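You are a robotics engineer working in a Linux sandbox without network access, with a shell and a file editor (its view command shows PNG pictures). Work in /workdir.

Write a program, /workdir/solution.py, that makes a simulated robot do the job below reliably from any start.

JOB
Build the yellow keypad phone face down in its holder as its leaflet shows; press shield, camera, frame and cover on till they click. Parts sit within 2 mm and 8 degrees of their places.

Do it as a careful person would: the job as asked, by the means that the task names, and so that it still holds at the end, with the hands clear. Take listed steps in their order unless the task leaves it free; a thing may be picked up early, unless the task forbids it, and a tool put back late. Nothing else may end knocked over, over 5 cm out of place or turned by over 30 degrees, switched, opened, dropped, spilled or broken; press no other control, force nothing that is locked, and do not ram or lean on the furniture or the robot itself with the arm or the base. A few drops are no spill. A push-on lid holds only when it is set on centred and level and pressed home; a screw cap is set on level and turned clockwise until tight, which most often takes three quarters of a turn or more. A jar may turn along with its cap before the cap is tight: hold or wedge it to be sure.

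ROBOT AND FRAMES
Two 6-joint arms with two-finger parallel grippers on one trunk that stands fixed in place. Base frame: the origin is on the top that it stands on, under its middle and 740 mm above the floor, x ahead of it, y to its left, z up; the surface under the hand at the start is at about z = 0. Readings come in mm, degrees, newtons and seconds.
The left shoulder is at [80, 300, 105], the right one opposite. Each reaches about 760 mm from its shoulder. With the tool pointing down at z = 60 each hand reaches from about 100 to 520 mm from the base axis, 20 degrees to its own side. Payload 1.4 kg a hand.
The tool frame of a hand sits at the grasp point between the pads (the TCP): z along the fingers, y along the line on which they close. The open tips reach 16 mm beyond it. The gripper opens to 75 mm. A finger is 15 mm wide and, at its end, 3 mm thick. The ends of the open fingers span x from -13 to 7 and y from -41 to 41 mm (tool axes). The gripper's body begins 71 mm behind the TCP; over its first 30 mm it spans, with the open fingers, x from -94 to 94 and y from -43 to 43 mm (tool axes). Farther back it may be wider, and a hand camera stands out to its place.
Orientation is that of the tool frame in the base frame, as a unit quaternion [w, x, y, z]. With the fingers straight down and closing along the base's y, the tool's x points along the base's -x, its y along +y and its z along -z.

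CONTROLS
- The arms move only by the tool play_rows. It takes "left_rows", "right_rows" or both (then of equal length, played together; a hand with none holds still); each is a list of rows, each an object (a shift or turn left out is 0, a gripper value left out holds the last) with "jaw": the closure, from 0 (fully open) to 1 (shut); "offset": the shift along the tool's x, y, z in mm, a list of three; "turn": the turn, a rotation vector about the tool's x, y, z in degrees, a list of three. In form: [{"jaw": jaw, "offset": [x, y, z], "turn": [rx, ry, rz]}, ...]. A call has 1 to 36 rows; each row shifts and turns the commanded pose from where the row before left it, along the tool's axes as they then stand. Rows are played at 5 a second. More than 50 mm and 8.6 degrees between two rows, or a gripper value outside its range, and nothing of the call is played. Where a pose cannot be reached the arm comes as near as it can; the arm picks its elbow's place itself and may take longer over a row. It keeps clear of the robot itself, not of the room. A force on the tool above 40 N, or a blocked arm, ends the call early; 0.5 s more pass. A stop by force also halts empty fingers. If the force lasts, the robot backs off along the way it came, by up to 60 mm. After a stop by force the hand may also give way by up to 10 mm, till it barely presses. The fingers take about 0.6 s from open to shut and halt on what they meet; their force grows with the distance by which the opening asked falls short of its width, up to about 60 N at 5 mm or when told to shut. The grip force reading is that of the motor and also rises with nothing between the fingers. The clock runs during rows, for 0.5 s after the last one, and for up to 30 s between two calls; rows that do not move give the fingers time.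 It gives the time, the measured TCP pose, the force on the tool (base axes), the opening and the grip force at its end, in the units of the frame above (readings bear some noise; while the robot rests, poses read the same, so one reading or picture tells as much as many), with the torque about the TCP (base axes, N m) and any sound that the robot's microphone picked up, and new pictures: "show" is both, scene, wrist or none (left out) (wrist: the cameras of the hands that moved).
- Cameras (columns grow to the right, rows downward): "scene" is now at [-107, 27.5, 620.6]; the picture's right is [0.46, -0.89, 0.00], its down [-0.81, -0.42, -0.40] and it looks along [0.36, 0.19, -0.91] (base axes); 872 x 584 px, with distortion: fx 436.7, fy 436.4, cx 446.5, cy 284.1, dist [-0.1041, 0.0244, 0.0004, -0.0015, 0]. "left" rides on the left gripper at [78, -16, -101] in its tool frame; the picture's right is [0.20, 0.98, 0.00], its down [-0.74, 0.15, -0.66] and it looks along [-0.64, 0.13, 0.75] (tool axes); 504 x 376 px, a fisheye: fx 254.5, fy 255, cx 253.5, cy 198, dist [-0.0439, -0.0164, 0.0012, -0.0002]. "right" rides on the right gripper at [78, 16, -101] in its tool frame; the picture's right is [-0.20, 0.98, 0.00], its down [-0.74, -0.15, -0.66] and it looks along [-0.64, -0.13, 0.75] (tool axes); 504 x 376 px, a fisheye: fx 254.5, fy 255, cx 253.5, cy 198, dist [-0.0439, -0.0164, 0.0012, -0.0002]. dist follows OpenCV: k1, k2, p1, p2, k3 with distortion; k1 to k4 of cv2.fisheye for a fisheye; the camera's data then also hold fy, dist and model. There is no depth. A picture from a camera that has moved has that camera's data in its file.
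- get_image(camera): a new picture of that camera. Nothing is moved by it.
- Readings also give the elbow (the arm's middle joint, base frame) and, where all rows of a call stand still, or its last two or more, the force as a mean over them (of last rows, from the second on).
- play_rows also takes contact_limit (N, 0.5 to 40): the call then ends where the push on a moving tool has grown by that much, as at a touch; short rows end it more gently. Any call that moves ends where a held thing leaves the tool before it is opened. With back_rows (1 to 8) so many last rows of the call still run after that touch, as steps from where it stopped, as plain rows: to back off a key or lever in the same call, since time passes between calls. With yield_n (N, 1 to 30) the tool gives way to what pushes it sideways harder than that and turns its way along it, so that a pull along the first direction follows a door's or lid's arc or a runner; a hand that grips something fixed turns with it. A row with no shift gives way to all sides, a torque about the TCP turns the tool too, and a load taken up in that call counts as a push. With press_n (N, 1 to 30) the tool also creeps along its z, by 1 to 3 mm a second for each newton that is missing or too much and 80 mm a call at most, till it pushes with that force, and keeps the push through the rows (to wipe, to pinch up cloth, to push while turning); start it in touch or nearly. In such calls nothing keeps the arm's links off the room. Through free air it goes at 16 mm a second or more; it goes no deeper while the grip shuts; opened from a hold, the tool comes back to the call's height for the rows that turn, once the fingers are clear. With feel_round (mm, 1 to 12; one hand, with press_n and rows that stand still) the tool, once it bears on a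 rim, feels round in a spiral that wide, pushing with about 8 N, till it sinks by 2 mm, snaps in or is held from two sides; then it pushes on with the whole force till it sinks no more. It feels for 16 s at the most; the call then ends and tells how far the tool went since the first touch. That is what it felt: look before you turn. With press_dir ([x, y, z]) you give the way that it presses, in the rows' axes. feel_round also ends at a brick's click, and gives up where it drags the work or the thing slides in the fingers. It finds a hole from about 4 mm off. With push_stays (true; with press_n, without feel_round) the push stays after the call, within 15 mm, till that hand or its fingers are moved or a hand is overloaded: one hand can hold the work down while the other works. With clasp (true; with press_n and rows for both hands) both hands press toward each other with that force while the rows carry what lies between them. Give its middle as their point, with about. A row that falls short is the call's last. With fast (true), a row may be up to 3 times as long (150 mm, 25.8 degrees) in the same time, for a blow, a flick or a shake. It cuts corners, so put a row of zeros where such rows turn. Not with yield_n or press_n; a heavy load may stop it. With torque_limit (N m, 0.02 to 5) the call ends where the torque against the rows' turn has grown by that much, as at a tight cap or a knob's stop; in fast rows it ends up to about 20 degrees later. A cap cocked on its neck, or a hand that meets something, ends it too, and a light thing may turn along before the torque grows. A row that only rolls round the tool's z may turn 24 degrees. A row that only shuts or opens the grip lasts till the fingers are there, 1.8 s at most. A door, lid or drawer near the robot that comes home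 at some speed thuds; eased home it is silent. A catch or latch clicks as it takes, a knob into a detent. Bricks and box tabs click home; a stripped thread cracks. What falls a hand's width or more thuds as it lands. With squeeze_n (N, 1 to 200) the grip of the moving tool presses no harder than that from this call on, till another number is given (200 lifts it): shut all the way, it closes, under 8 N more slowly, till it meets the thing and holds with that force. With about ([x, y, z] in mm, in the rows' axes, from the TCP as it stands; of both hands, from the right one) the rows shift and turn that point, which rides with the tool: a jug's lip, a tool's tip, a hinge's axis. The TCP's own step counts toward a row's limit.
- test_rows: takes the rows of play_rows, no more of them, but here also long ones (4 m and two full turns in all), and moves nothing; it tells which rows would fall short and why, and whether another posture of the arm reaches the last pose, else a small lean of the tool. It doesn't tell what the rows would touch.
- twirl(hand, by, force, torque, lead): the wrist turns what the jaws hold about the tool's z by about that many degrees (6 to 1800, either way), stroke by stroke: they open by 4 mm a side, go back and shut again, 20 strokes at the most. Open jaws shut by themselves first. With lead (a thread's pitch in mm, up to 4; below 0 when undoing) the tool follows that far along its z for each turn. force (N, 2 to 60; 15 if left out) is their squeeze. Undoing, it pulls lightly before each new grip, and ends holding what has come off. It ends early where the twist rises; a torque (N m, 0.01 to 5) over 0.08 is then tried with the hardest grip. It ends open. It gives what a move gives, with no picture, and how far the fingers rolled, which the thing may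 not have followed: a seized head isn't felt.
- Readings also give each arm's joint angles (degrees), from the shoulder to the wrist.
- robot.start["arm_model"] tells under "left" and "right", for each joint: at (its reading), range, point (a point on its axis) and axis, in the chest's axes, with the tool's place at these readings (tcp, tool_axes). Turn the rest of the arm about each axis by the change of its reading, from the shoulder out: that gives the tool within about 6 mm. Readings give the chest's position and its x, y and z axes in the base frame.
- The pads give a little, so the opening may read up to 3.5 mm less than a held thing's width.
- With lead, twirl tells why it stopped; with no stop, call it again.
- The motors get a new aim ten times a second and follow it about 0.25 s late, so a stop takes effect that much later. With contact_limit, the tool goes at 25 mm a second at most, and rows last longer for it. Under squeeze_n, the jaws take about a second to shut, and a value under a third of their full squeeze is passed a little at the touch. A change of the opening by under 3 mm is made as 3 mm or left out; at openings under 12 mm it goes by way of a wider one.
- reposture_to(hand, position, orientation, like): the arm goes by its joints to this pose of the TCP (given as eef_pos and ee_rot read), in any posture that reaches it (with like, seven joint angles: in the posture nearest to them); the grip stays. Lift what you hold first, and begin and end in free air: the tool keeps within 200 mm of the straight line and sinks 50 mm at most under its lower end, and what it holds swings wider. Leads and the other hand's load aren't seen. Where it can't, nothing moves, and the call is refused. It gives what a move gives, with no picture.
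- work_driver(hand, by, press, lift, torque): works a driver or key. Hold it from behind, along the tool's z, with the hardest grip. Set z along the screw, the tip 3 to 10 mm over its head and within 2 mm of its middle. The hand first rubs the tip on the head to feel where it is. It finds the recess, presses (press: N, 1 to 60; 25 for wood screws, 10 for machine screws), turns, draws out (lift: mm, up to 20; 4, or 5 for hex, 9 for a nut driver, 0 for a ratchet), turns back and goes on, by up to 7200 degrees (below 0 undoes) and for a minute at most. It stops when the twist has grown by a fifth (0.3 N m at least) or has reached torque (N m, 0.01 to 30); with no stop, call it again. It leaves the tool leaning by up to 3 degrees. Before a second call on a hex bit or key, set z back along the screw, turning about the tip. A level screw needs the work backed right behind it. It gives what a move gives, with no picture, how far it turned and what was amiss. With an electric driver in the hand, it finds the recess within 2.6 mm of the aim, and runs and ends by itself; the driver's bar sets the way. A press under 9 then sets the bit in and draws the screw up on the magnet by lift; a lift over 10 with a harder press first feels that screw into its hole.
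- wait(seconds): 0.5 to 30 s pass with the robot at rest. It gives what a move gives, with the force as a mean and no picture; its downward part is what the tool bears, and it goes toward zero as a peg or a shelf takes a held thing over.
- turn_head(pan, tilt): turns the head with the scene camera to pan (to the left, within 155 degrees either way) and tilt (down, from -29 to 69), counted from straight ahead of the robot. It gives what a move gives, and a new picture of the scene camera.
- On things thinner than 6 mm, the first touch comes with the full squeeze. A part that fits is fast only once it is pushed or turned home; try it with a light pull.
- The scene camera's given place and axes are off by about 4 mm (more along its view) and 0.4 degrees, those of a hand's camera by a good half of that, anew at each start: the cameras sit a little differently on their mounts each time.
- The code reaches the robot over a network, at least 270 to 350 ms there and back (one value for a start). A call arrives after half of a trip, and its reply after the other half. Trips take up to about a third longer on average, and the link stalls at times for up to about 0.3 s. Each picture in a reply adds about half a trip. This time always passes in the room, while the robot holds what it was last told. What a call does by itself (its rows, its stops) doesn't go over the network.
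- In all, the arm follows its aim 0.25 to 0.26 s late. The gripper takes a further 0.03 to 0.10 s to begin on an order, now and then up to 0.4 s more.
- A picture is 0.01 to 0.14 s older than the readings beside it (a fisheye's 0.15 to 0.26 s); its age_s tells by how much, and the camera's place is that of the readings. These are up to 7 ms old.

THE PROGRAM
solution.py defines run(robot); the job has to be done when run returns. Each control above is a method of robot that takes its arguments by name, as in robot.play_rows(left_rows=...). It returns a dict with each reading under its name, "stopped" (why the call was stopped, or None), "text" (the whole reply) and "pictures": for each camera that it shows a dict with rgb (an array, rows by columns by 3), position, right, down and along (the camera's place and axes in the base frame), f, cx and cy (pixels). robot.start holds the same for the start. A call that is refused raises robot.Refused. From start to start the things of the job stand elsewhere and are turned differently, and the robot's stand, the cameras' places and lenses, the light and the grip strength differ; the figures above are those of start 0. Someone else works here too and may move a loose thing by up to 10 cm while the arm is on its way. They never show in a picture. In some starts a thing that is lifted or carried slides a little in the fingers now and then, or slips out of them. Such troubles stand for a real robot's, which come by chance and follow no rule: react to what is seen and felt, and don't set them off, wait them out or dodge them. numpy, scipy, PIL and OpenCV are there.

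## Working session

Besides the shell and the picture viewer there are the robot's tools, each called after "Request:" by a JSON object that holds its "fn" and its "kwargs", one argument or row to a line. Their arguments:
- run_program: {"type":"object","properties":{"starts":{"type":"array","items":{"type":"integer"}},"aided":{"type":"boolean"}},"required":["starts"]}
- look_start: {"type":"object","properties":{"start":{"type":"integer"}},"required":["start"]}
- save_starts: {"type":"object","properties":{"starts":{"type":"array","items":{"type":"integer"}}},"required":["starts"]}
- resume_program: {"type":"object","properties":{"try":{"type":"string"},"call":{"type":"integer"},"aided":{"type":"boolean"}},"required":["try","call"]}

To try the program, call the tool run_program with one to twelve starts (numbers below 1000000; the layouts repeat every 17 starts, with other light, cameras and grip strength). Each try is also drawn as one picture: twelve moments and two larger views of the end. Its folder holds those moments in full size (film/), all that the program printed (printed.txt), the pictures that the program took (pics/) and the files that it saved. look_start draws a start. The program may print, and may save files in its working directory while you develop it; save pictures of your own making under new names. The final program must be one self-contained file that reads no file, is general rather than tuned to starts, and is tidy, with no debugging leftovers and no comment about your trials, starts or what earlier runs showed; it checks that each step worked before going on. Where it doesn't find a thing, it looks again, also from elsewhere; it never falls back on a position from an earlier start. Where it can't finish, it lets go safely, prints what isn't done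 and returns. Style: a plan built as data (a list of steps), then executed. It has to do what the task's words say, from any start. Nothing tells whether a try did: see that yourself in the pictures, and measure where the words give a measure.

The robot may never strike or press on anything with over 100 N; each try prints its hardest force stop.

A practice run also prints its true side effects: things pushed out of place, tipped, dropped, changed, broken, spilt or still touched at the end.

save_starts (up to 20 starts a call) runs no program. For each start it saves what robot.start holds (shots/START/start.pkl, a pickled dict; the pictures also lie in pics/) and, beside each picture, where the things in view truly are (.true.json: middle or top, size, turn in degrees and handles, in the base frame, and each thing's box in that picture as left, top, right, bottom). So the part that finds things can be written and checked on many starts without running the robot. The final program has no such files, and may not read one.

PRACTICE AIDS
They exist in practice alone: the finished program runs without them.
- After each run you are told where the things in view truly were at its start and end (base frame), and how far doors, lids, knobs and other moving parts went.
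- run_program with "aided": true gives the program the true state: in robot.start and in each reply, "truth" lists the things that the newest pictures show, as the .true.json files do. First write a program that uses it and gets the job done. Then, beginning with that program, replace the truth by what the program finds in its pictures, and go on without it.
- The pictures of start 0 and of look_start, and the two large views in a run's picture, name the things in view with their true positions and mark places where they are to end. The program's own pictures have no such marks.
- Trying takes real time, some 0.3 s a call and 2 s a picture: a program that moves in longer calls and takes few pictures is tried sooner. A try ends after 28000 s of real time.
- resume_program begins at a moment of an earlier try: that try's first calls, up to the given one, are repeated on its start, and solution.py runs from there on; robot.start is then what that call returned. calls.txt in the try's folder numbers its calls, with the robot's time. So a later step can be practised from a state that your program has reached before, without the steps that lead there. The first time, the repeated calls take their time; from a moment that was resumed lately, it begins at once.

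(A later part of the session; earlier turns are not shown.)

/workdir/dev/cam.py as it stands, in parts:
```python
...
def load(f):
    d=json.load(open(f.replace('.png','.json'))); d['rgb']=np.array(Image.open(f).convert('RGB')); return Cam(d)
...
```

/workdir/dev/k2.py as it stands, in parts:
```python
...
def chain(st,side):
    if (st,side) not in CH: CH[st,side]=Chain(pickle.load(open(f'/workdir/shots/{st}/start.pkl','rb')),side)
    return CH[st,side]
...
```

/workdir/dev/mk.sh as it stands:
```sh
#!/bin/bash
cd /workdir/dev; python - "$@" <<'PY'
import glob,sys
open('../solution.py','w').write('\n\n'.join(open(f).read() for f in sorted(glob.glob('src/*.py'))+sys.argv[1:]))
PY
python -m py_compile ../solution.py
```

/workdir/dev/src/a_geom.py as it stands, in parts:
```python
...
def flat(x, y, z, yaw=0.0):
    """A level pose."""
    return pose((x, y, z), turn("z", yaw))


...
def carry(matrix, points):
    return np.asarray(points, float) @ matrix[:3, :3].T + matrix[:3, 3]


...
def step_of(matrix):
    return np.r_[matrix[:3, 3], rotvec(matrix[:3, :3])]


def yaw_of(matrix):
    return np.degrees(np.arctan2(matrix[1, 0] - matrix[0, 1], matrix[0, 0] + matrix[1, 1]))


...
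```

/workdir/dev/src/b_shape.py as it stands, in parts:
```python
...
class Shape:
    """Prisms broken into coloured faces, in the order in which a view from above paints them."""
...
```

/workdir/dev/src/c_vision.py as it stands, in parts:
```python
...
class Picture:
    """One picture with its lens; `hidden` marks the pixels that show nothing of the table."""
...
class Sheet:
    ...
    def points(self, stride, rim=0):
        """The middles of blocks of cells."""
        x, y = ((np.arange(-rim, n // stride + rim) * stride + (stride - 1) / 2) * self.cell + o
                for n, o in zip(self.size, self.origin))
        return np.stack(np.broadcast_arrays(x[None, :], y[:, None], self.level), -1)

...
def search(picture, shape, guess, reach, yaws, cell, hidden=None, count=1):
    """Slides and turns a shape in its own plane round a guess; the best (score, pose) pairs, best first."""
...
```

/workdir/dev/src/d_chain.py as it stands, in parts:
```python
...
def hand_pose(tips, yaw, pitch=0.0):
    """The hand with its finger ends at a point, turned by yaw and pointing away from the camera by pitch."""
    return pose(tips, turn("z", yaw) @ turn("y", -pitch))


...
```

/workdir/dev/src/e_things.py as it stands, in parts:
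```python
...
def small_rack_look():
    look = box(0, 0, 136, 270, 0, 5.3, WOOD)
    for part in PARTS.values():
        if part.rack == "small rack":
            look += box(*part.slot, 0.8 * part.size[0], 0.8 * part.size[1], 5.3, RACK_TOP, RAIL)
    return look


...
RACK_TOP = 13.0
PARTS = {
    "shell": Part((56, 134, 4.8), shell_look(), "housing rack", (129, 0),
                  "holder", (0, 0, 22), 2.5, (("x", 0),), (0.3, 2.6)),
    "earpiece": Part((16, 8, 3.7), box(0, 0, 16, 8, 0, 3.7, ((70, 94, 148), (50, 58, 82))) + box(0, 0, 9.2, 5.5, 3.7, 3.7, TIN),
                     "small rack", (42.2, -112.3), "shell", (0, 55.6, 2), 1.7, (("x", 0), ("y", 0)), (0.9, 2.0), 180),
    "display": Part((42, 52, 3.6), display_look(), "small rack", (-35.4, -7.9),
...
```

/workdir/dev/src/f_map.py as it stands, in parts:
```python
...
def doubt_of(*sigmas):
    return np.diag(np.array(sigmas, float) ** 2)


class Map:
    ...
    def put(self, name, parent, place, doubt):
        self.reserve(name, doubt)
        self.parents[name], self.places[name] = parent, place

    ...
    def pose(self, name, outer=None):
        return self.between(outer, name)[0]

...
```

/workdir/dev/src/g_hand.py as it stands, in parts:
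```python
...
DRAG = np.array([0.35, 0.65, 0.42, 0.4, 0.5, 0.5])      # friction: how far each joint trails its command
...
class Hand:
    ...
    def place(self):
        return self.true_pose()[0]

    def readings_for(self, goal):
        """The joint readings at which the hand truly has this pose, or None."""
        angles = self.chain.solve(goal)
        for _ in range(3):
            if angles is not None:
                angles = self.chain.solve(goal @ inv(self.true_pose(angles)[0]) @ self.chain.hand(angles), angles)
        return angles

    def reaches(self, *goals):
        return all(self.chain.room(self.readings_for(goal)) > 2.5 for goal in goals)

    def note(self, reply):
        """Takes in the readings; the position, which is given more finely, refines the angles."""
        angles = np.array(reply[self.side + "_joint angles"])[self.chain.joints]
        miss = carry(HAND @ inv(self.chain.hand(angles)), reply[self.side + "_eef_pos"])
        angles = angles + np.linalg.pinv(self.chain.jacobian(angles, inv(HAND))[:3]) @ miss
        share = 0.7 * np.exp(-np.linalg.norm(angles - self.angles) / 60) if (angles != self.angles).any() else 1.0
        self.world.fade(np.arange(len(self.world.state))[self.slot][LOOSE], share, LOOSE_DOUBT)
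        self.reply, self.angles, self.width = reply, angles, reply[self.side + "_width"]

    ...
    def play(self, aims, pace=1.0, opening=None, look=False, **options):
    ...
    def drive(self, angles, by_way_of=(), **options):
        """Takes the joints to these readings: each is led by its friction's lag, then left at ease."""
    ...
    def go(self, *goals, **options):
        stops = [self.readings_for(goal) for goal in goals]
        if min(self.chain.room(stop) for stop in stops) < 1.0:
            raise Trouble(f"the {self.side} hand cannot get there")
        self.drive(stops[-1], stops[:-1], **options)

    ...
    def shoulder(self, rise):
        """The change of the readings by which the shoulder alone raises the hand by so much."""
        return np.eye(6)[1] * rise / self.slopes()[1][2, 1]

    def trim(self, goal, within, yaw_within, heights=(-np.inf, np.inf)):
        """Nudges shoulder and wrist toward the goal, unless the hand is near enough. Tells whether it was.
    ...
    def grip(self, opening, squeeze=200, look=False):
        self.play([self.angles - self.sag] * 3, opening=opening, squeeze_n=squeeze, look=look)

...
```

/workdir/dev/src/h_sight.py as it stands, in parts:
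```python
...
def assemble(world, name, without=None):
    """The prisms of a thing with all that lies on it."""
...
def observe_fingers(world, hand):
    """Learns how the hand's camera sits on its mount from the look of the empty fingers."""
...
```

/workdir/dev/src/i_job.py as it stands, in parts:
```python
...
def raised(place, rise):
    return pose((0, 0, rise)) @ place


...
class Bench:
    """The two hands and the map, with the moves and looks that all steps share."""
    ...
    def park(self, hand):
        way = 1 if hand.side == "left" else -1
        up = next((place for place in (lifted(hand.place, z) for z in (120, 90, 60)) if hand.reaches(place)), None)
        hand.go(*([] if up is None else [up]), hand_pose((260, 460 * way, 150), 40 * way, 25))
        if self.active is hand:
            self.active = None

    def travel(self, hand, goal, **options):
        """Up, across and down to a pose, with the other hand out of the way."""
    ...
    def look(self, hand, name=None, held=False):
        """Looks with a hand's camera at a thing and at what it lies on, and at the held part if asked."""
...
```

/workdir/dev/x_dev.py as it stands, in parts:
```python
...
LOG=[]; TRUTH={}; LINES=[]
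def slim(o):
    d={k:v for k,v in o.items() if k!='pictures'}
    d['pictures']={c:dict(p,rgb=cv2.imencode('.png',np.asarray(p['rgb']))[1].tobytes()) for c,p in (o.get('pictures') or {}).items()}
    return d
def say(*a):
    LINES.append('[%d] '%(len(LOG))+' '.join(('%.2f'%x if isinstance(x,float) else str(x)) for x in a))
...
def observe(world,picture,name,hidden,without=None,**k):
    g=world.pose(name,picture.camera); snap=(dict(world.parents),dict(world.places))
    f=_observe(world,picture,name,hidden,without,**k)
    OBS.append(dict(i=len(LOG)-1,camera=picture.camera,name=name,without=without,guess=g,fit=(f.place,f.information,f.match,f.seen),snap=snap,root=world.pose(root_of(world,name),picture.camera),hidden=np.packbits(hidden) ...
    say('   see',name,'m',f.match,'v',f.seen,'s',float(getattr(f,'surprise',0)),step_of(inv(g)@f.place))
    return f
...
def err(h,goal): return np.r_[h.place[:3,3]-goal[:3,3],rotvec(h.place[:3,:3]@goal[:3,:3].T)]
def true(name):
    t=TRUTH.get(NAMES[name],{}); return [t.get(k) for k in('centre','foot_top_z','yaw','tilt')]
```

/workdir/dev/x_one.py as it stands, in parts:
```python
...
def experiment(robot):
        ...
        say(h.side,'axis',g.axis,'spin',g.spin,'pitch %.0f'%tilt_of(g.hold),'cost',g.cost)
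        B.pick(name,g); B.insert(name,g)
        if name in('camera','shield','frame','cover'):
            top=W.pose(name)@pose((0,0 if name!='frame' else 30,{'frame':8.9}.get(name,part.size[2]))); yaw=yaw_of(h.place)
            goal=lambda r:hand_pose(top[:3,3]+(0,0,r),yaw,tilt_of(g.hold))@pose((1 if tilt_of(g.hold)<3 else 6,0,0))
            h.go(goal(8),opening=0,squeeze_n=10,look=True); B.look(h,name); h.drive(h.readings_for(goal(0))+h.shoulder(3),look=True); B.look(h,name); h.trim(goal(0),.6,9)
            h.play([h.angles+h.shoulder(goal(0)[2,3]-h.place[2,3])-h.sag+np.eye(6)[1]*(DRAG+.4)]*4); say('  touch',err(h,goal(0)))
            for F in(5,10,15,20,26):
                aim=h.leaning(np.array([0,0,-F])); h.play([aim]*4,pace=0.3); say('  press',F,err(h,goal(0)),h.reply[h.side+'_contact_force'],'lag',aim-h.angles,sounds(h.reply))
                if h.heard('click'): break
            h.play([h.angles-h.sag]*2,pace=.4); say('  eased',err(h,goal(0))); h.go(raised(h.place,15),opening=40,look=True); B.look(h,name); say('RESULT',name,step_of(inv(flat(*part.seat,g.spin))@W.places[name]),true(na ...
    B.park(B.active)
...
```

```bash
cd /workdir/runs; grep -v "   see" 012_start9/lines.txt | cut -c1-220 | head -120; ls 012_start9 012_start9/film
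```

```text
[3] fingers 0.87 [-81.45 -17.66 115.09]
[4] fingers 0.84 [-81.27 -17.66 115.14]
[6] fingers 0.86 [-75.6   16.98 116.11]
[7] fingers 0.87 [-75.49  16.74 116.07]
[11] ===== shell
[11] left axis 0 spin 0 pitch 0 cost 10.25
[20]   pick err [-0.24 -0.12 -0.39  0.35  0.02  0.23]
[22]   in hand [-1.1  -0.05  0.03  0.1  -0.15  0.21] 55.40
[23]   in hand [-0.57 -0.08 -0.25  0.38 -0.12  0.33] 55.40
[27]   lined [ 0.41 -0.42  4.92 -0.06 -0.35 -0.12]
[28]   down [ 0.26 -0.28  1.15  0.13  0.06 -0.09] [-2.4, 1.1, 2.1] []
[29]   open 59.30 [ 0.28  0.59  2.05  0.35 -0.01 -0.08] []
[31] RESULT shell [ 0.21 -0.85 -0.43 -0.95 -2.17  0.09] [[345.0, -30.0, 27.0], [22.0, 31.0], -90.0, 0]
[31] ===== earpiece
[31] right axis 0 spin 0 pitch 0 cost 10.23
[36]   pick err [ 0.78  0.49  0.29  0.7  -0.62  0.24]
[38]   in hand [ 0.55  0.04 -0.32 -0.04 -0.91  0.03] 15.20
[39]   in hand [ 0.62  0.24 -0.18 -0.12 -1.26  0.11] 15.20
[43]   lined [ 0.87  0.81  7.32  0.47 -0.07 -0.16]
[44]   down [ 1.23  0.99  4.96  0.01  0.46 -0.2 ] [-3.2, -2.5, 1.9] []
[45]   open 19.10 [ 1.33  1.71  6.06  0.29  0.43 -0.22] []
[47] RESULT earpiece [-0.63  0.78  0.47  0.29  0.67 -2.47] [[400.0, -29.0, 27.0], [24.0, 30.0], -93.0, 8]
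[47] ===== display
[47] left axis 0 spin 0 pitch 0 cost 10.48
[62]   pick err [-0.16 -0.46  1.51  1.02  0.82 -0.33]
[64]   in hand [ 0.34 -0.03  1.54  0.01  1.24 -0.01] 41.00
[65]   in hand [ 0.4  -0.1   1.44  0.04  1.61 -0.07] 41.00
[79]   lined [-0.88 -0.6   1.17 -0.06  0.17  0.07]
[80]   down [-0.92 -0.37  0.84 -0.1   0.01  0.07] [0.3, -1.5, 4.9] []
[81]   open 46.00 [-0.8  -0.4   1.46 -0.16  0.06  0.08] []
[83] RESULT display [ 0.05 -0.24  0.48  0.95  0.66  0.16] [[366.0, -30.0, 25.0], [24.0, 27.0], -90.0, 0]
[83] ===== keypad
[83] right axis 0 spin 0 pitch 0 cost 9.25
[87]   pick err [ 0.65 -0.2  -0.26 -0.18 -0.17  0.2 ]
[89]   in hand [ 0.66  0.02 -0.45  0.14 -0.04  0.01] 44.50
[90]   in hand [ 0.7   0.06 -0.61  0.26 -0.23  0.09] 44.50
[96]   lined [ 0.33  0.17  3.52  0.08 -0.16  0.15]
[97]   down [ 0.18  0.01  2.37 -0.11  0.04  0.08] [-0.7, -0.5, 3.0] []
[98]   open 46.80 [ 0.14  0.09  3.22 -0.04 -0.01  0.11] []
[100] RESULT keypad [ 0.83 -1.59  2.7   3.44  0.17  0.31] [[312.0, -31.0, 37.0], [34.0, 40.0], -90.0, 1]
[100] ===== board
[100] left axis 0 spin 0 pitch 0 cost 10.22
[107]   pick err [-0.8  -0.49  0.29 -0.38  0.3   0.18]
[109]   in hand [-1.24 -0.07  0.2  -0.08  0.4   0.07] 47.60
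[110]   in hand [-1.19 -0.13  0.14 -0.18  0.3   0.09] 47.60
[119]   lined [ 0.67 -1.15  9.13 -0.51 -0.65  0.02]
[120]   down [ 0.86 -1.18  7.52 -0.28 -0.29  0.01] [-0.5, 1.2, 4.3] []
[121]   open 51.50 [ 0.91 -1.39  8.66 -0.2  -0.36 -0.02] []
[123] RESULT board [-0.22  0.65  4.49 -0.18 -0.63  1.08] [[345.0, -29.0, 36.0], [33.0, 39.0], -89.0, 2]
[123] ===== camera
[123] right axis 0 spin 0 pitch 0 cost 9.83
[128]   pick err [-0.41  0.19  0.14  0.18 -0.2   0.08]
[130]   in hand [-0.59  0.    0.11 -0.   -0.34  0.01] 7.80
[131]   in hand [-0.49 -0.05  0.16 -0.01 -0.36  0.04] 7.80
[145]   lined [-0.18  0.63  1.57  0.36 -0.21 -0.31]
[146]   down [-0.36  0.47  0.23  0.29 -0.14 -0.34] [-0.6, -0.7, 1.3] []
[147]   open 12.90 [ 0.12  0.58  1.18  0.38 -0.25 -0.31] []
[149] RESULT camera [ 0.41  0.27  0.23 -0.05  0.13 -0.16] [[398.0, -28.0, 39.0], [36.0, 41.0], -89.0, 3]
[152]   touch [-0.32  0.66  2.89  0.36 -0.2   0.2 ]
[153]   press 5 [-0.09  0.96  2.5   0.39 -0.23  0.22] [1.0, 0.0, 6.9] lag [-0.06  1.98  0.47 -0.25  0.45 -0.04] []
[154]   press 10 [-1.26  0.79  1.12  0.2   0.16  0.27] [-3.3, -1.0, 6.2] lag [-0.06  3.21  1.35 -1.09  0.89 -0.03] []
[155]   press 15 [-2.57  0.91 -0.17  0.25  0.66  0.22] [0.1, -0.9, 14.4] lag [ 0.03  4.72  1.99 -1.55  1.52 -0.05] []
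[156]   press 20 [-4.13  1.48 -1.39  0.23  1.02  0.33] [-1.0, -1.6, 17.7] lag [-0.08  6.2   2.7  -2.1   1.82 -0.03] []
[157]   press 26 [-5.35  2.24 -2.59  0.42  1.59  0.19] [-0.2, -1.0, 24.4] lag [ 0.09  7.77  3.8  -2.96  2.63 -0.14] []
[158]   eased [-5.44  2.53  3.08  0.97  1.5   0.06]
[159] RESULT camera [ 0.43  0.33  0.28 -0.01  0.14 -0.26] [[395.0, -19.0, 37.0], [35.0, 40.0], -89.0, 4]
[159] ===== shield
[159] right axis 1 spin 180 pitch 10 cost 21.52
[173]   pick err [-0.7  -0.04  1.2   0.07  0.66  0.37]
[174] Traceback (most recent call last):
  File "solution.py", line 1160, in run
    try: experiment(robot)
         ~~~~~~~~~~^^^^^^^
  File "solution.py", line 1185, in experiment
    B.pick(name,g); B.insert(name,g)
    ~~~~~~^^^^^^^^
  File "solution.py", line 1081, in pick
    hand.go(raised(hand.place, 12), raised(hand.place, 25), look=True)
    ~~~~~~~^^^^^^^^^^^^^^^^^^^^^^^^^^^^^^^^^^^^^^^^^^^^^^^^^^^^^^^^^^^
  File "solution.py", line 835, in go
    raise Trouble(f"the {self.side} hand cannot get there")
<run_path>.Trouble: the right hand cannot get there

012_start9:
calls.txt
film
film.png
lines.txt
log.pkl
pics
printed.txt
solution.py

012_start9/film:
00_0s.png
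01_23s.png
02_52s.png
03_77s.png
04_102s.png
05_131s.png
06_158s.png
07_197s.png
08_247s.png
09_307s.png
10_386s.png
11_468s.png
```

```bash
cd /workdir/runs; grep -v "   see" 012_start3/lines.txt | cut -c1-200 | tail -n +35
```

```text
[81]   in hand [ 0.59  0.05 -1.03  0.03  0.55 -0.  ] 44.50
[82]   in hand [ 0.67  0.09 -1.18 -0.06  0.43  0.09] 44.50
[86]   lined [ 1.23  0.52  6.36  0.37 -0.63  0.02]
[87]   down [ 1.23  0.55  5.31  0.03 -0.05  0.01] [-1.5, -0.9, 5.3] []
[88]   open 47.60 [ 1.46  1.49  5.69  0.19 -0.04  0.06] []
[90] RESULT keypad [-0.4   0.66  3.57 -1.47 -0.24  0.88] [[315.0, -129.0, 31.0], [27.0, 35.0], -90.0, 3]
[90] ===== board
[90] right axis 0 spin 0 pitch 10 cost 21.04
[95]   pick err [ 0.22  0.12 -0.09  0.03 -0.41 -0.04]
[97]   in hand [ 0.43  0.03 -0.94  0.07 -0.35 -0.04] 47.20
[98]   in hand [ 0.67  0.03 -1.28  0.2  -0.43  0.  ] 47.20
[111]   lined [ 0.53  0.44  4.86 -0.2  -0.04  0.08]
[112]   down [ 0.48  0.33  4.48 -0.4   0.28  0.04] [-1.8, -0.8, 6.1] []
[113]   open 51.10 [ 0.54 -0.26  4.7  -0.37  0.23  0.  ] []
[115] RESULT board [-0.51  0.22  4.25 -0.11 -0.43  0.25] [[347.0, -129.0, 36.0], [34.0, 38.0], -90.0, 1]
[115] ===== camera
[115] right axis 0 spin 0 pitch 0 cost 8.41
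[119]   pick err [ 0.5  -0.01  0.42  0.07 -0.07  0.41]
[121]   in hand [ 0.25 -0.    0.45 -0.   -0.29  0.  ] 7.80
[122]   in hand [ 0.29 -0.02  0.39 -0.   -0.32  0.02] 7.80
[126]   lined [ 0.59  0.37  4.2   0.23 -0.68 -0.1 ]
[127]   down [ 0.95 -0.11  1.83  0.25 -0.1  -0.25] [-3.5, -1.8, 1.7] []
[128]   open 12.90 [ 1.24  0.57  2.48  0.33 -0.18 -0.3 ] []
[130] RESULT camera [ 1.12  0.29  0.38 -0.06  0.19  0.74] [[399.0, -130.0, 39.0], [37.0, 41.0], -90.0, 1]
[134]   touch [ 0.67  0.58  1.09  0.38 -0.17 -0.07]
[135]   press 5 [ 0.51  0.83  0.41  0.26 -0.11  0.01] [0.4, -0.2, 5.1] lag [-0.06  1.86  0.63 -0.53  0.25 -0.02] []
[136]   press 10 [-0.04  0.38 -0.92  0.1   0.26 -0.03] [-2.7, -1.5, 9.0] lag [ 0.07  2.95  1.48 -1.31  0.6  -0.03] []
[137]   press 15 [-1.01  0.15 -2.34  0.03  0.67 -0.06] [-0.6, 0.3, 14.1] lag [ 0.08  4.3   2.06 -1.86  0.97 -0.02] ['heard: snap']
[138]   press 20 [-1.15  0.52 -3.26 -0.06  0.92 -0.13] [1.5, 0.3, 20.1] lag [ 0.04  5.48  3.06 -2.61  1.17 -0.12] []
[139]   press 26 [-1.52  0.4  -4.46 -0.13  1.32 -0.17] [0.4, -0.3, 24.4] lag [ 0.14  6.97  3.91 -3.49  1.58 -0.01] []
[140]   eased [-1.06  1.01 -0.59  0.09  1.16 -0.2 ]
[141] RESULT camera [ 1.1   0.41  0.5  -0.24  0.13  0.94] [[394.0, -128.0, 35.0], [32.0, 37.0], -89.0, 2]
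[141] ===== shield
[141] right axis 1 spin 0 pitch 0 cost 9.42
[155]   pick err [ 0.76  1.8   2.56 -3.28  1.17 -0.04]
[157]   in hand [ 1.34  0.13  2.26  0.08  2.33 -0.07] 17.60
[158]   in hand [ 1.43  0.18  2.15  0.23  2.36 -0.2 ] 17.60
[163]   lined [-0.29  0.04  2.06  0.38 -0.08 -0.21]
[164]   down [-1.16  0.16 -0.32 -0.16  0.62 -0.2 ] [-2.1, -1.2, 1.3] []
[165]   open 21.40 [-2.22 -0.51 -1.78 -0.45  1.   -0.12] []
[167] RESULT shield [ 0.61 -0.73 -1.16  0.81 -1.72  0.55] [[379.0, -138.0, 36.0], [33.0, 39.0], -89.0, 3]
[171]   touch [ 0.11 -0.17  0.56  0.09  0.03 -0.01]
[172]   press 5 [-0.26  0.38  0.01  0.14  0.11  0.06] [-0.2, -0.1, 5.9] lag [-0.03  1.92  0.74 -0.46 -0.33 -0.08] []
[173]   press 10 [-0.82  0.81 -0.63  0.05  0.23  0.16] [-0.5, -1.0, 10.1] lag [-0.07  3.07  1.56 -0.88 -0.94 -0.09] []
[174]   press 15 [-0.87  0.81 -1.55 -0.17  0.36  0.14] [-1.5, 0.2, 14.9] lag [-0.    4.11  2.49 -1.32 -1.57 -0.17] []
[175]   press 20 [-0.8   0.74 -2.27 -0.3   0.42  0.17] [0.1, 0.3, 20.8] lag [ 0.04  5.42  3.16 -1.63 -2.07 -0.1 ] []
[176]   press 26 [-2.49 -0.21 -4.26 -1.08  0.81  0.3 ] [-2.0, 0.4, 26.4] lag [-0.16  6.59  4.06 -2.46 -3.08 -0.21] []
[177]   eased [ 0.13 -0.06  0.42 -1.08 -0.08  0.35]
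[178] RESULT shield [ 0.79 -0.76 -1.75  0.89 -1.34  0.92] [[378.0, -138.0, 35.0], [32.0, 37.0], -87.0, 2]
[178] ===== motor
[178] right axis 0 spin 0 pitch 0 cost 8.29
[183]   pick err [-0.1  -0.82 -0.3   0.14  0.07  0.26]
[185]   in hand [ 0.24 -0.   -0.33  0.   -0.09 -0.01] 6.20
[186]   in hand [ 0.28  0.11 -0.38 -0.01 -0.11 -0.03] 6.20
[188]   lined [ 0.56  0.23  5.5   0.3  -0.63  0.22]
[189]   down [-0.32 -0.45 -0.23 -0.05  0.19  0.17] [-1.3, -1.2, 1.8] []
[190]   open 10.10 [-1.1  -0.83  0.29 -0.29  0.4   0.19] []
[192] RESULT motor [-0.28 -0.96 -0.56  0.63 -0.08 -1.47] [[377.0, -114.0, 37.0], [33.0, 40.0], -90.0, 8]
[192] ===== lamp
[192] right axis 0 spin 0 pitch 0 cost 8.80
[206]   pick err [ 2.08  0.19  3.16 -1.67  6.23  0.09]
[208]   in hand [ 2.3  -0.08  2.76 -0.03  6.22  0.1 ] 6.60
[209]   in hand [ 2.64  0.14  2.67 -0.06  6.34  0.1 ] 6.60
[213]   lined [ 0.07  0.25  1.34  0.06  0.31 -0.4 ]
[214]   down [-0.03  0.   -0.74 -0.1   0.96 -0.48] [-2.1, -1.4, 2.0] []
[215]   open 11.70 [-0.36 -0.07 -0.75 -0.1   0.88 -0.39] []
[217] RESULT lamp [-0.41 -1.4  -0.5   0.51 -0.17 -0.06] [[396.0, -114.0, 35.0], [32.0, 39.0], -91.0, 16]
[217] ===== sim
[217] right axis 1 spin 0 pitch 0 cost 11.23
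[225]   pick err [ 0.1   0.02  0.34 -0.19  0.09 -0.26]
[227]   in hand [-0.26  0.    0.41 -0.01  0.66  0.03] 14.00
[228]   in hand [-0.3   0.11  0.34 -0.16  0.76  0.16] 14.00
[241]   lined [ 0.39  0.42  4.18  0.28 -0.8   0.17]
[242]   down [-0.19 -0.15  0.57 -0.08 -0.1   0.08] [-0.1, -0.3, 2.3] []
[243]   open 17.90 [-0.22 -0.25  0.82 -0.19 -0.14  0.1 ] []
[245] RESULT sim [-0.07 -1.24  0.18  1.73 -0.03  0.61] [[333.0, -130.0, 36.0], [34.0, 37.0], -89.0, 5]
[245] ===== speaker
[245] right axis 1 spin 0 pitch 0 cost 10.48
[251]   pick err [ 1.08  0.37  0.52  0.23 -0.31  0.54]
[253]   in hand [ 0.55  0.06  0.34 -0.06 -1.14  0.03] 14.40
[254]   in hand [ 0.48  0.22  0.32 -0.07 -1.17  0.05] 14.40
[256]   lined [ 0.59  0.73  6.21  0.49 -0.84 -0.21]
[257]   down [-0.53 -0.17 -0.58 -0.34  0.66 -0.72] [-1.6, -1.0, 2.0] []
[258]   open 18.30 [-0.67  0.16 -0.55 -0.37  0.7  -0.62] []
[260] RESULT speaker [-0.48 -0.47  0.25  1.43 -0.01  0.84] [[291.0, -133.0, 39.0], [36.0, 43.0], -89.0, 7]
[260] ===== frame
[260] left axis 0 spin 0 pitch 25 cost 37.05
[264]   pick err [-0.48  0.31 -1.09  0.76  0.15 -0.04]
[266]   in hand [-1.33  0.01 -0.98  0.68  0.91 -0.07] 55.40
[267]   in hand [-0.97  0.11 -1.13  0.88  0.47 -0.15] 55.40
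[281]   lined [-1.    0.32  5.6   0.45  0.64 -0.06]
[282]   down [-0.41 -0.09  4.67  0.58  0.85  0.07] [0.7, -1.1, 5.4] []
[283]   open 59.30 [-0.95  0.24  3.91  0.66  0.84 -0.  ] []
[285] RESULT frame [-0.71 -0.67  1.89 -1.41  2.66 -1.32] [[343.0, -130.0, 39.0], [29.0, 49.0], -90.0, 4]
[288]   touch [ 0.59  0.27  2.35 -0.12 -0.14  0.29]
[289]   press 5 [ 0.36  0.61  1.23  0.11 -0.    0.14] [0.3, -2.4, 7.9] lag [-0.04  1.95  1.99 -0.15 -0.36 -0.  ] []
[290]   press 10 [-0.78  0.33  0.37  0.14  0.03 -0.02] [-0.2, 0.3, 11.4] lag [-0.12  4.53  1.59  1.24 -0.79 -0.09] []
[291]   press 15 [-0.69  0.94 -0.73  0.17 -0.12 -0.11] [-2.2, 2.7, 16.1] lag [ 0.01  6.79  1.7   2.41 -1.35 -0.  ] []
[292]   press 20 [-0.95  1.94 -2.72  0.57 -0.17 -0.12] [-1.6, 1.1, 19.8] lag [-0.03  7.89  4.03  2.05 -1.96 -0.09] []
[293]   press 26 [-1.7   3.35 -6.58  1.46 -0.44 -0.28] [-1.7, -0.1, 26.6] lag [-0.18  9.97  5.    2.72 -2.99  0.03] []
[294]   eased [ 1.35  0.42  3.1   0.46 -1.76 -0.22]
[294] Traceback (most recent call last):
  File "solution.py", line 1160, in run
    try: experiment(robot)
         ~~~~~~~~~~^^^^^^^
  File "solution.py", line 1194, in experiment
    h.play([h.angles-h.sag]*2,pace=.4); say('  eased',err(h,goal(0))); h.go(raised(h.place,15),opening=40,look=True); B.look(h,name); say('RESULT',name,step_of(inv(flat(*part.seat,g.spin))@W.places[na
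                                                                       ~~~~^^^^^^^^^^^^^^^^^^^^^^^^^^^^^^^^^^^^^^^^^
  File "solution.py", line 835, in go
    raise Trouble(f"the {self.side} hand cannot get there")
<run_path>.Trouble: the left hand cannot get there
```

```bash
cd /workdir; python - <<'E'
import json,glob
f=sorted(glob.glob('shots/0/pics/*scene.true.json'))[0]
d=json.load(open(f))
L=d if isinstance(d,list) else d.get('things',d)
for t in L: print(json.dumps(t)[:260])
E
```

```text
{"name": "front shell", "centre": [295.0, 276.0, 18.0], "size": [56.0, 134.0, 9.0], "yaw": -74.0, "tilt": 0, "foot_top_z": [13.0, 22.0], "box": [401, 141, 448, 208]}
{"name": "rubber keypad", "centre": [273.0, 41.0, 16.0], "size": [45.0, 47.0, 5.0], "yaw": -87.0, "tilt": 0, "foot_top_z": [13.0, 18.0], "box": [532, 220, 567, 255]}
{"name": "display module", "centre": [162.0, 165.0, 2.0], "size": [42.0, 52.0, 4.0], "yaw": -85.0, "tilt": 0, "foot_top_z": [0.0, 4.0], "box": [429, 247, 467, 284]}
{"name": "blue earpiece", "centre": [255.0, -37.0, 15.0], "size": [16.0, 8.0, 4.0], "yaw": -87.0, "tilt": 0, "foot_top_z": [13.0, 17.0], "box": [586, 263, 597, 271]}
{"name": "circuit board", "centre": [271.0, 359.0, 15.0], "size": [48.0, 125.0, 3.0], "yaw": -74.0, "tilt": 0, "foot_top_z": [13.0, 16.0], "box": [362, 136, 399, 197]}
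{"name": "torch lamp", "centre": [457.0, -27.0, 8.0], "size": [8.0, 8.0, 4.0], "yaw": 88.0, "tilt": 0, "foot_top_z": [6.0, 10.0]}
{"name": "vibration motor", "centre": [405.0, -29.0, 16.0], "size": [7.0, 15.0, 5.0], "yaw": -87.0, "tilt": 0, "foot_top_z": [13.0, 18.0], "box": [612, 190, 619, 198]}
{"name": "ringer speaker", "centre": [445.0, -27.0, 15.0], "size": [22.0, 15.0, 5.0], "yaw": -87.0, "tilt": 0, "foot_top_z": [13.0, 18.0], "box": [614, 171, 629, 183]}
{"name": "sim card", "centre": [483.0, -25.0, 13.0], "size": [25.0, 15.0, 1.0], "yaw": -87.0, "tilt": 0, "foot_top_z": [13.0, 14.0], "box": [618, 156, 634, 167]}
{"name": "green battery", "centre": [441.0, 50.0, 16.0], "size": [38.0, 56.0, 5.0], "yaw": -87.0, "tilt": 0, "foot_top_z": [13.0, 18.0], "box": [564, 146, 594, 178]}
{"name": "shield can", "centre": [425.0, 242.0, 2.0], "size": [26.0, 18.0, 4.0], "yaw": -6.0, "tilt": 0, "foot_top_z": [0.0, 4.0], "box": [468, 126, 484, 141]}
{"name": "square camera", "centre": [330.0, -33.0, 15.0], "size": [9.0, 9.0, 4.0], "yaw": -87.0, "tilt": 0, "foot_top_z": [13.0, 17.0], "box": [600, 225, 608, 233]}
{"name": "inner frame", "centre": [247.0, 442.0, 18.0], "size": [56.0, 134.0, 9.0], "yaw": -74.0, "tilt": 0, "foot_top_z": [13.0, 22.0], "box": [302, 164, 311, 189]}
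{"name": "battery cover", "centre": [222.0, 524.0, 17.0], "size": [56.0, 134.0, 7.0], "yaw": -74.0, "tilt": 0, "foot_top_z": [13.0, 20.0], "box": [255, 121, 310, 185]}
{"name": "screen bracket", "centre": [425.0, -264.0, 9.0], "size": [171.0, 32.0, 18.0], "yaw": -90.0, "tilt": 0, "foot_top_z": [0.0, 18.0], "box": [697, 216, 800, 273]}
{"name": "dimmer knob", "centre": [365.0, -242.0, 9.0], "size": [22.0, 22.0, 17.0], "yaw": -90.0, "tilt": 0, "foot_top_z": [0.0, 17.0], "box": [719, 259, 737, 275]}
```

```bash
cd /workdir/dev; cat > x_touch.py <<'E'
def setup(robot):
    B=Bench(robot); W=B.world
    for h in B.hands:
        observe_fingers(W,h); B.park(h)
        for w in(45,18): h.grip(w,look=True); say('fingers',observe_fingers(W,h).match,step_of(W.places[h.camera])[:3])
    o=robot.turn_head(pan=0,tilt=62); p=Picture(o['pictures']['scene'],'scene'); W.put('scene',None,p.read,doubt_of(4,4,5,.4,.4,.4))
    for name in('holder','housing rack','small rack'):
        W.put(name,None,flat(340,0,0,-90),doubt_of(10,10,.2,.05,.05,4))
    for n,part in PARTS.items():
        if n not in('display','shield','lamp'): W.put(n,part.rack,flat(*part.slot,RACK_TOP),doubt_of(.4,.4,.1,.2,.2,.7))
    for name in('holder','housing rack','small rack'):
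        r=search(p,Shape(assemble(W,name)),W.pose(name,'scene'),420,np.arange(-24,25,4) if name!='holder' else [-4,0,4],3.0,count=2)
        t=W.pose('scene')@r[0][1]; W.put(name,None,flat(*t[:2,3],0,yaw_of(t)),doubt_of(10,10,.2,.05,.05,3)); observe(W,p,name,p.hidden,least=0.35)
    return B,W
SPOTS=[('holder',(50,0,0)),('holder',(0,0,20.2)),('holder',(0,40,20.2)),('holder',(-50,0,0)),
 ('small rack',(4,36,5.3)),('small rack',(85,0,0)),('battery',(0,0,4.9)),('keypad',(0,0,5.3)),('speaker',(0,0,4)),('sim',(0,0,.8)),('earpiece',(0,0,3.7)),('motor',(0,0,4.2)),('camera',(0,0,3.6)),
 ('housing rack',(86,0,5.3)),('housing rack',(86,-95,0)),('shell',(0,-5,2)),('board',(0,10,1.3)),('frame',(0,30,8.9)),('cover',(0,0,7))]
def experiment(robot):
    B,W=setup(robot)
    for h in B.hands:
        for name,spot in SPOTS:
            yaw=0
            for pitch in(0,10,20):
                def goal(r=0): 
                    p=carry(W.pose(name),spot); return hand_pose(p+(0,0,r),yaw,pitch)@pose((0 if pitch==0 else 6.4,0,0))
                b=goal()[:2,3]-h.chain.points[0,:2]; yaw=float(np.clip(np.degrees(np.arctan2(b[1],b[0])),-60,60)) if pitch else 0
                if h.reaches(goal(),goal(30)): break
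            else: continue
            if np.hypot(*b)>520: continue
            try:
                B.travel(h,goal(28),opening=0,squeeze_n=10,look=True); B.look(h,name)
                h.drive(h.readings_for(goal())+h.shoulder(9),look=True); B.look(h,name); h.trim(goal(),1.0,9); B.look(h,name)
                h.play([h.angles+h.shoulder(goal(-6)[2,3]-h.place[2,3])-h.sag+np.eye(6)[1]*(DRAG+.6)]*4,pace=0.08,look=True)
                e0=err(h,goal()); i=len(LOG)-1; B.look(h,name)
                say('TOUCH',h.side,name,spot,'pitch',pitch,'before',e0[:3],'after',err(h,goal()),'F',h.reply[h.side+'_contact_force'],'lag %.2f'%(h.aim-h.angles)[1],'call',i,'tcpz',h.reply[h.side+'_eef_pos'][2])
                h.go(raised(h.place,20),pace=0.3)
            except Trouble as e: say('trouble',name,e)
        B.park(h)
E
./mk.sh x_dev.py x_touch.py
```

```text
(no output)
```

Request:
{"fn": "run_program", "kwargs": {
  "starts": [0,9,3,7]
}}

```text
start 0: the program crashed; ended at 0 s after 0 calls; force stops 0; side effects: none; picture: runs/013_start0/film.png
truly, at the start (base frame, mm): front shell middle [295.0, 276.0, 18.0], turned -74.0 degrees; rubber keypad middle [273.0, 41.0, 16.0], turned -87.0 degrees; display module middle [162.0, 165.0, 2.0], turned -85.0 degrees; blue earpiece middle [255.0, -37.0, 15.0], turned -87.0 degrees; circuit board middle [271.0, 359.0, 15.0], turned -74.0 degrees; torch lamp middle [457.0, -27.0, 8.0], turned 88.0 degrees; vibration motor middle [405.0, -29.0, 16.0], turned -87.0 degrees; ringer speaker middle [445.0, -27.0, 15.0], turned -87.0 degrees; sim card middle [483.0, -25.0, 13.0], turned -87.0 degrees; green battery middle [441.0, 50.0, 16.0], turned -87.0 degrees; shield can middle [425.0, 242.0, 2.0],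 turned -6.0 degrees; square camera middle [330.0, -33.0, 15.0], turned -87.0 degrees; inner frame middle [247.0, 442.0, 18.0], turned -74.0 degrees; battery cover middle [222.0, 524.0, 17.0], turned -74.0 degrees; screen bracket middle [425.0, -264.0, 9.0], turned -90.0 degrees; dimmer knob middle [365.0, -242.0, 9.0], turned -90.0 degrees
truly, at the end (base frame, mm): front shell middle [295.0, 276.0, 18.0], turned -74.0 degrees; rubber keypad middle [273.0, 41.0, 16.0], turned -87.0 degrees; display module middle [162.0, 165.0, 2.0], turned -85.0 degrees; blue earpiece middle [255.0, -37.0, 15.0], turned -87.0 degrees; circuit board middle [271.0, 359.0, 15.0], turned -74.0 degrees; torch lamp middle [457.0, -27.0, 8.0], turned 88.0 degrees; vibration motor middle [405.0, -29.0, 16.0], turned -87.0 degrees; ringer speaker middle [445.0, -27.0, 15.0], turned -87.0 degrees; sim card middle [483.0, -25.0, 13.0], turned -87.0 degrees; green battery middle [441.0, 50.0, 16.0], turned -87.0 degrees; shield can middle [425.0, 242.0, 2.0], turned -6.0 degrees; square camera middle [330.0, -33.0, 15.0], turned -87.0 degrees; inner frame middle [247.0, 442.0, 18.0], turned -74.0 degrees; battery cover middle [222.0, 524.0, 17.0], turned -74.0 degrees; screen bracket middle [425.0, -264.0, 9.0], turned -90.0 degrees; dimmer knob middle [365.0, -242.0, 9.0], turned -90.0 degrees
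Traceback (most recent call last):
KeyError: 'run'

start 9: the program crashed; ended at 0 s after 0 calls; force stops 0; side effects: none; picture: runs/013_start9/film.png
truly, at the start (base frame, mm): front shell middle [411.0, 99.0, 18.0], turned -86.0 degrees; rubber keypad middle [174.0, -121.0, 16.0], turned -93.0 degrees; display module middle [224.0, 34.0, 2.0], turned -152.0 degrees; blue earpiece middle [149.0, -197.0, 15.0], turned -93.0 degrees; circuit board middle [405.0, 185.0, 15.0], turned -86.0 degrees; torch lamp middle [445.0, -80.0, 2.0], turned 87.0 degrees; vibration motor middle [299.0, -203.0, 16.0], turned -93.0 degrees; ringer speaker middle [338.0, -205.0, 15.0], turned -93.0 degrees; sim card middle [376.0, -207.0, 13.0], turned -93.0 degrees; green battery middle [342.0, -128.0, 16.0], turned -93.0 degrees; shield can middle [486.0, -42.0, 2.0], turned 74.0 degrees; square camera middle [224.0, -200.0, 15.0], turned -93.0 degrees; inner frame middle [398.0, 271.0, 18.0], turned -86.0 degrees; battery cover middle [392.0, 357.0, 17.0], turned -86.0 degrees; housing rack middle [402.0, 228.0, 7.0], turned -86.0 degrees; zoom lens middle [330.0, -372.0, 48.0], turned -90.0 degrees
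truly, at the end (base frame, mm): front shell middle [411.0, 99.0, 18.0], turned -86.0 degrees; rubber keypad middle [174.0, -121.0, 16.0], turned -93.0 degrees; display module middle [224.0, 34.0, 2.0], turned -152.0 degrees; blue earpiece middle [149.0, -197.0, 15.0], turned -93.0 degrees; circuit board middle [405.0, 185.0, 15.0], turned -86.0 degrees; torch lamp middle [445.0, -80.0, 2.0], turned 87.0 degrees; vibration motor middle [299.0, -203.0, 16.0], turned -93.0 degrees; ringer speaker middle [338.0, -205.0, 15.0], turned -93.0 degrees; sim card middle [376.0, -207.0, 13.0], turned -93.0 degrees; green battery middle [342.0, -128.0, 16.0], turned -93.0 degrees; shield can middle [486.0, -42.0, 2.0], turned 74.0 degrees; square camera middle [224.0, -200.0, 15.0], turned -93.0 degrees; inner frame middle [398.0, 271.0, 18.0], turned -86.0 degrees; battery cover middle [392.0, 357.0, 17.0], turned -86.0 degrees; housing rack middle [402.0, 228.0, 7.0], turned -86.0 degrees; zoom lens middle [330.0, -372.0, 48.0], turned -90.0 degrees
Traceback (most recent call last):
KeyError: 'run'

start 3: the program crashed; ended at 0 s after 0 calls; force stops 0; side effects: none; picture: runs/013_start3/film.png
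truly, at the start (base frame, mm): front shell middle [370.0, -18.0, 18.0], turned -88.0 degrees; rubber keypad middle [277.0, -243.0, 16.0], turned -91.0 degrees; display module middle [182.0, -55.0, 2.0], turned -36.0 degrees; blue earpiece middle [254.0, -319.0, 15.0], turned -91.0 degrees; circuit board middle [367.0, 68.0, 15.0], turned -88.0 degrees; torch lamp middle [205.0, -221.0, 2.0], turned -97.0 degrees; vibration motor middle [404.0, -321.0, 16.0], turned -91.0 degrees; ringer speaker middle [444.0, -322.0, 15.0], turned -91.0 degrees; sim card middle [482.0, -322.0, 13.0], turned -91.0 degrees; green battery middle [445.0, -245.0, 16.0], turned -91.0 degrees; shield can middle [211.0, -121.0, 2.0], turned -55.0 degrees; square camera middle [329.0, -320.0, 15.0], turned -91.0 degrees; inner frame middle [365.0, 154.0, 18.0], turned -88.0 degrees; battery cover middle [362.0, 240.0, 17.0], turned -88.0 degrees; small parts rack middle [367.0, -279.0, 7.0], turned -91.0 degrees; sim tray packet middle [305.0, 375.0, 14.0], turned -15.0 degrees
truly, at the end (base frame, mm): front shell middle [370.0, -18.0, 18.0], turned -88.0 degrees; rubber keypad middle [277.0, -243.0, 16.0], turned -91.0 degrees; display module middle [182.0, -55.0, 2.0], turned -36.0 degrees; blue earpiece middle [254.0, -319.0, 15.0], turned -91.0 degrees; circuit board middle [367.0, 68.0, 15.0], turned -88.0 degrees; torch lamp middle [205.0, -221.0, 2.0], turned -97.0 degrees; vibration motor middle [404.0, -321.0, 16.0], turned -91.0 degrees; ringer speaker middle [444.0, -322.0, 15.0], turned -91.0 degrees; sim card middle [482.0, -322.0, 13.0], turned -91.0 degrees; green battery middle [445.0, -245.0, 16.0], turned -91.0 degrees; shield can middle [211.0, -121.0, 2.0], turned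 -55.0 degrees; square camera middle [329.0, -320.0, 15.0], turned -91.0 degrees; inner frame middle [365.0, 154.0, 18.0], turned -88.0 degrees; battery cover middle [362.0, 240.0, 17.0], turned -88.0 degrees; small parts rack middle [367.0, -279.0, 7.0], turned -91.0 degrees; sim tray packet middle [305.0, 375.0, 14.0], turned -15.0 degrees
Traceback (most recent call last):
KeyError: 'run'

start 7: the program crashed; ended at 0 s after 0 calls; force stops 0; side effects: none; picture: runs/013_start7/film.png
truly, at the start (base frame, mm): front shell middle [302.0, 115.0, 18.0], turned -70.0 degrees; rubber keypad middle [275.0, -130.0, 16.0], turned -90.0 degrees; display module middle [180.0, -50.0, 2.0], turned 91.0 degrees; blue earpiece middle [253.0, -207.0, 15.0], turned -90.0 degrees; circuit board middle [273.0, 196.0, 15.0], turned -70.0 degrees; torch lamp middle [446.0, 8.0, 2.0], turned -40.0 degrees; vibration motor middle [403.0, -207.0, 16.0], turned -90.0 degrees; ringer speaker middle [443.0, -207.0, 15.0], turned -90.0 degrees; sim card middle [481.0, -207.0, 13.0], turned -90.0 degrees; green battery middle [443.0, -130.0, 16.0], turned -90.0 degrees; shield can middle [496.0, 28.0, 2.0], turned 4.0 degrees; square camera middle [328.0, -207.0, 15.0], turned -90.0 degrees; inner frame middle [244.0, 277.0, 18.0], turned -70.0 degrees; battery cover middle [215.0, 358.0, 17.0], turned -70.0 degrees; zoom lens middle [330.0, -372.0, 48.0], turned -90.0 degrees; clamp nut middle [315.0, -305.0, 12.0], turned -90.0 degrees
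truly, at the end (base frame, mm): front shell middle [302.0, 115.0, 18.0], turned -70.0 degrees; rubber keypad middle [275.0, -130.0, 16.0], turned -90.0 degrees; display module middle [180.0, -50.0, 2.0], turned 91.0 degrees; blue earpiece middle [253.0, -207.0, 15.0], turned -90.0 degrees; circuit board middle [273.0, 196.0, 15.0], turned -70.0 degrees; torch lamp middle [446.0, 8.0, 2.0], turned -40.0 degrees; vibration motor middle [403.0, -207.0, 16.0], turned -90.0 degrees; ringer speaker middle [443.0, -207.0, 15.0], turned -90.0 degrees; sim card middle [481.0, -207.0, 13.0], turned -90.0 degrees; green battery middle [443.0, -130.0, 16.0], turned -90.0 degrees; shield can middle [496.0, 28.0, 2.0], turned 4.0 degrees; square camera middle [328.0, -207.0, 15.0], turned -90.0 degrees; inner frame middle [244.0, 277.0, 18.0], turned -70.0 degrees; battery cover middle [215.0, 358.0, 17.0], turned -70.0 degrees; zoom lens middle [330.0, -372.0, 48.0], turned -90.0 degrees; clamp nut middle [315.0, -305.0, 12.0], turned -90.0 degrees
Traceback (most recent call last):
KeyError: 'run'
```

```bash
cd /workdir/dev; head -6 x_one.py; python - <<'E'
s=open('x_one.py').read()
i=s.index('def experiment')
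open('x_dev.py','a').write(s[:i]); open('x_one.py','w').write(s[i:])
E
echo 'grep -q "^def run" ../solution.py || echo NO RUN; python -m pyflakes ../solution.py 2>/dev/null | head' >> mk.sh; tail -3 mk.sh; ./mk.sh x_dev.py x_touch.py; tail -8 x_dev.py
```

```text
def run(real):
    robot=Spy(real)
    try: experiment(robot)
    except Exception: print(traceback.format_exc()[-500:]); say(traceback.format_exc())
    finish()
def experiment(robot):
PY
python -m py_compile ../solution.py
grep -q "^def run" ../solution.py || echo NO RUN; python -m pyflakes ../solution.py 2>/dev/null | head
def err(h,goal): return np.r_[h.place[:3,3]-goal[:3,3],rotvec(h.place[:3,:3]@goal[:3,:3].T)]
def true(name):
    t=TRUTH.get(NAMES[name],{}); return [t.get(k) for k in('centre','foot_top_z','yaw','tilt')]
def run(real):
    robot=Spy(real)
    try: experiment(robot)
    except Exception: print(traceback.format_exc()[-500:]); say(traceback.format_exc())
    finish()
```

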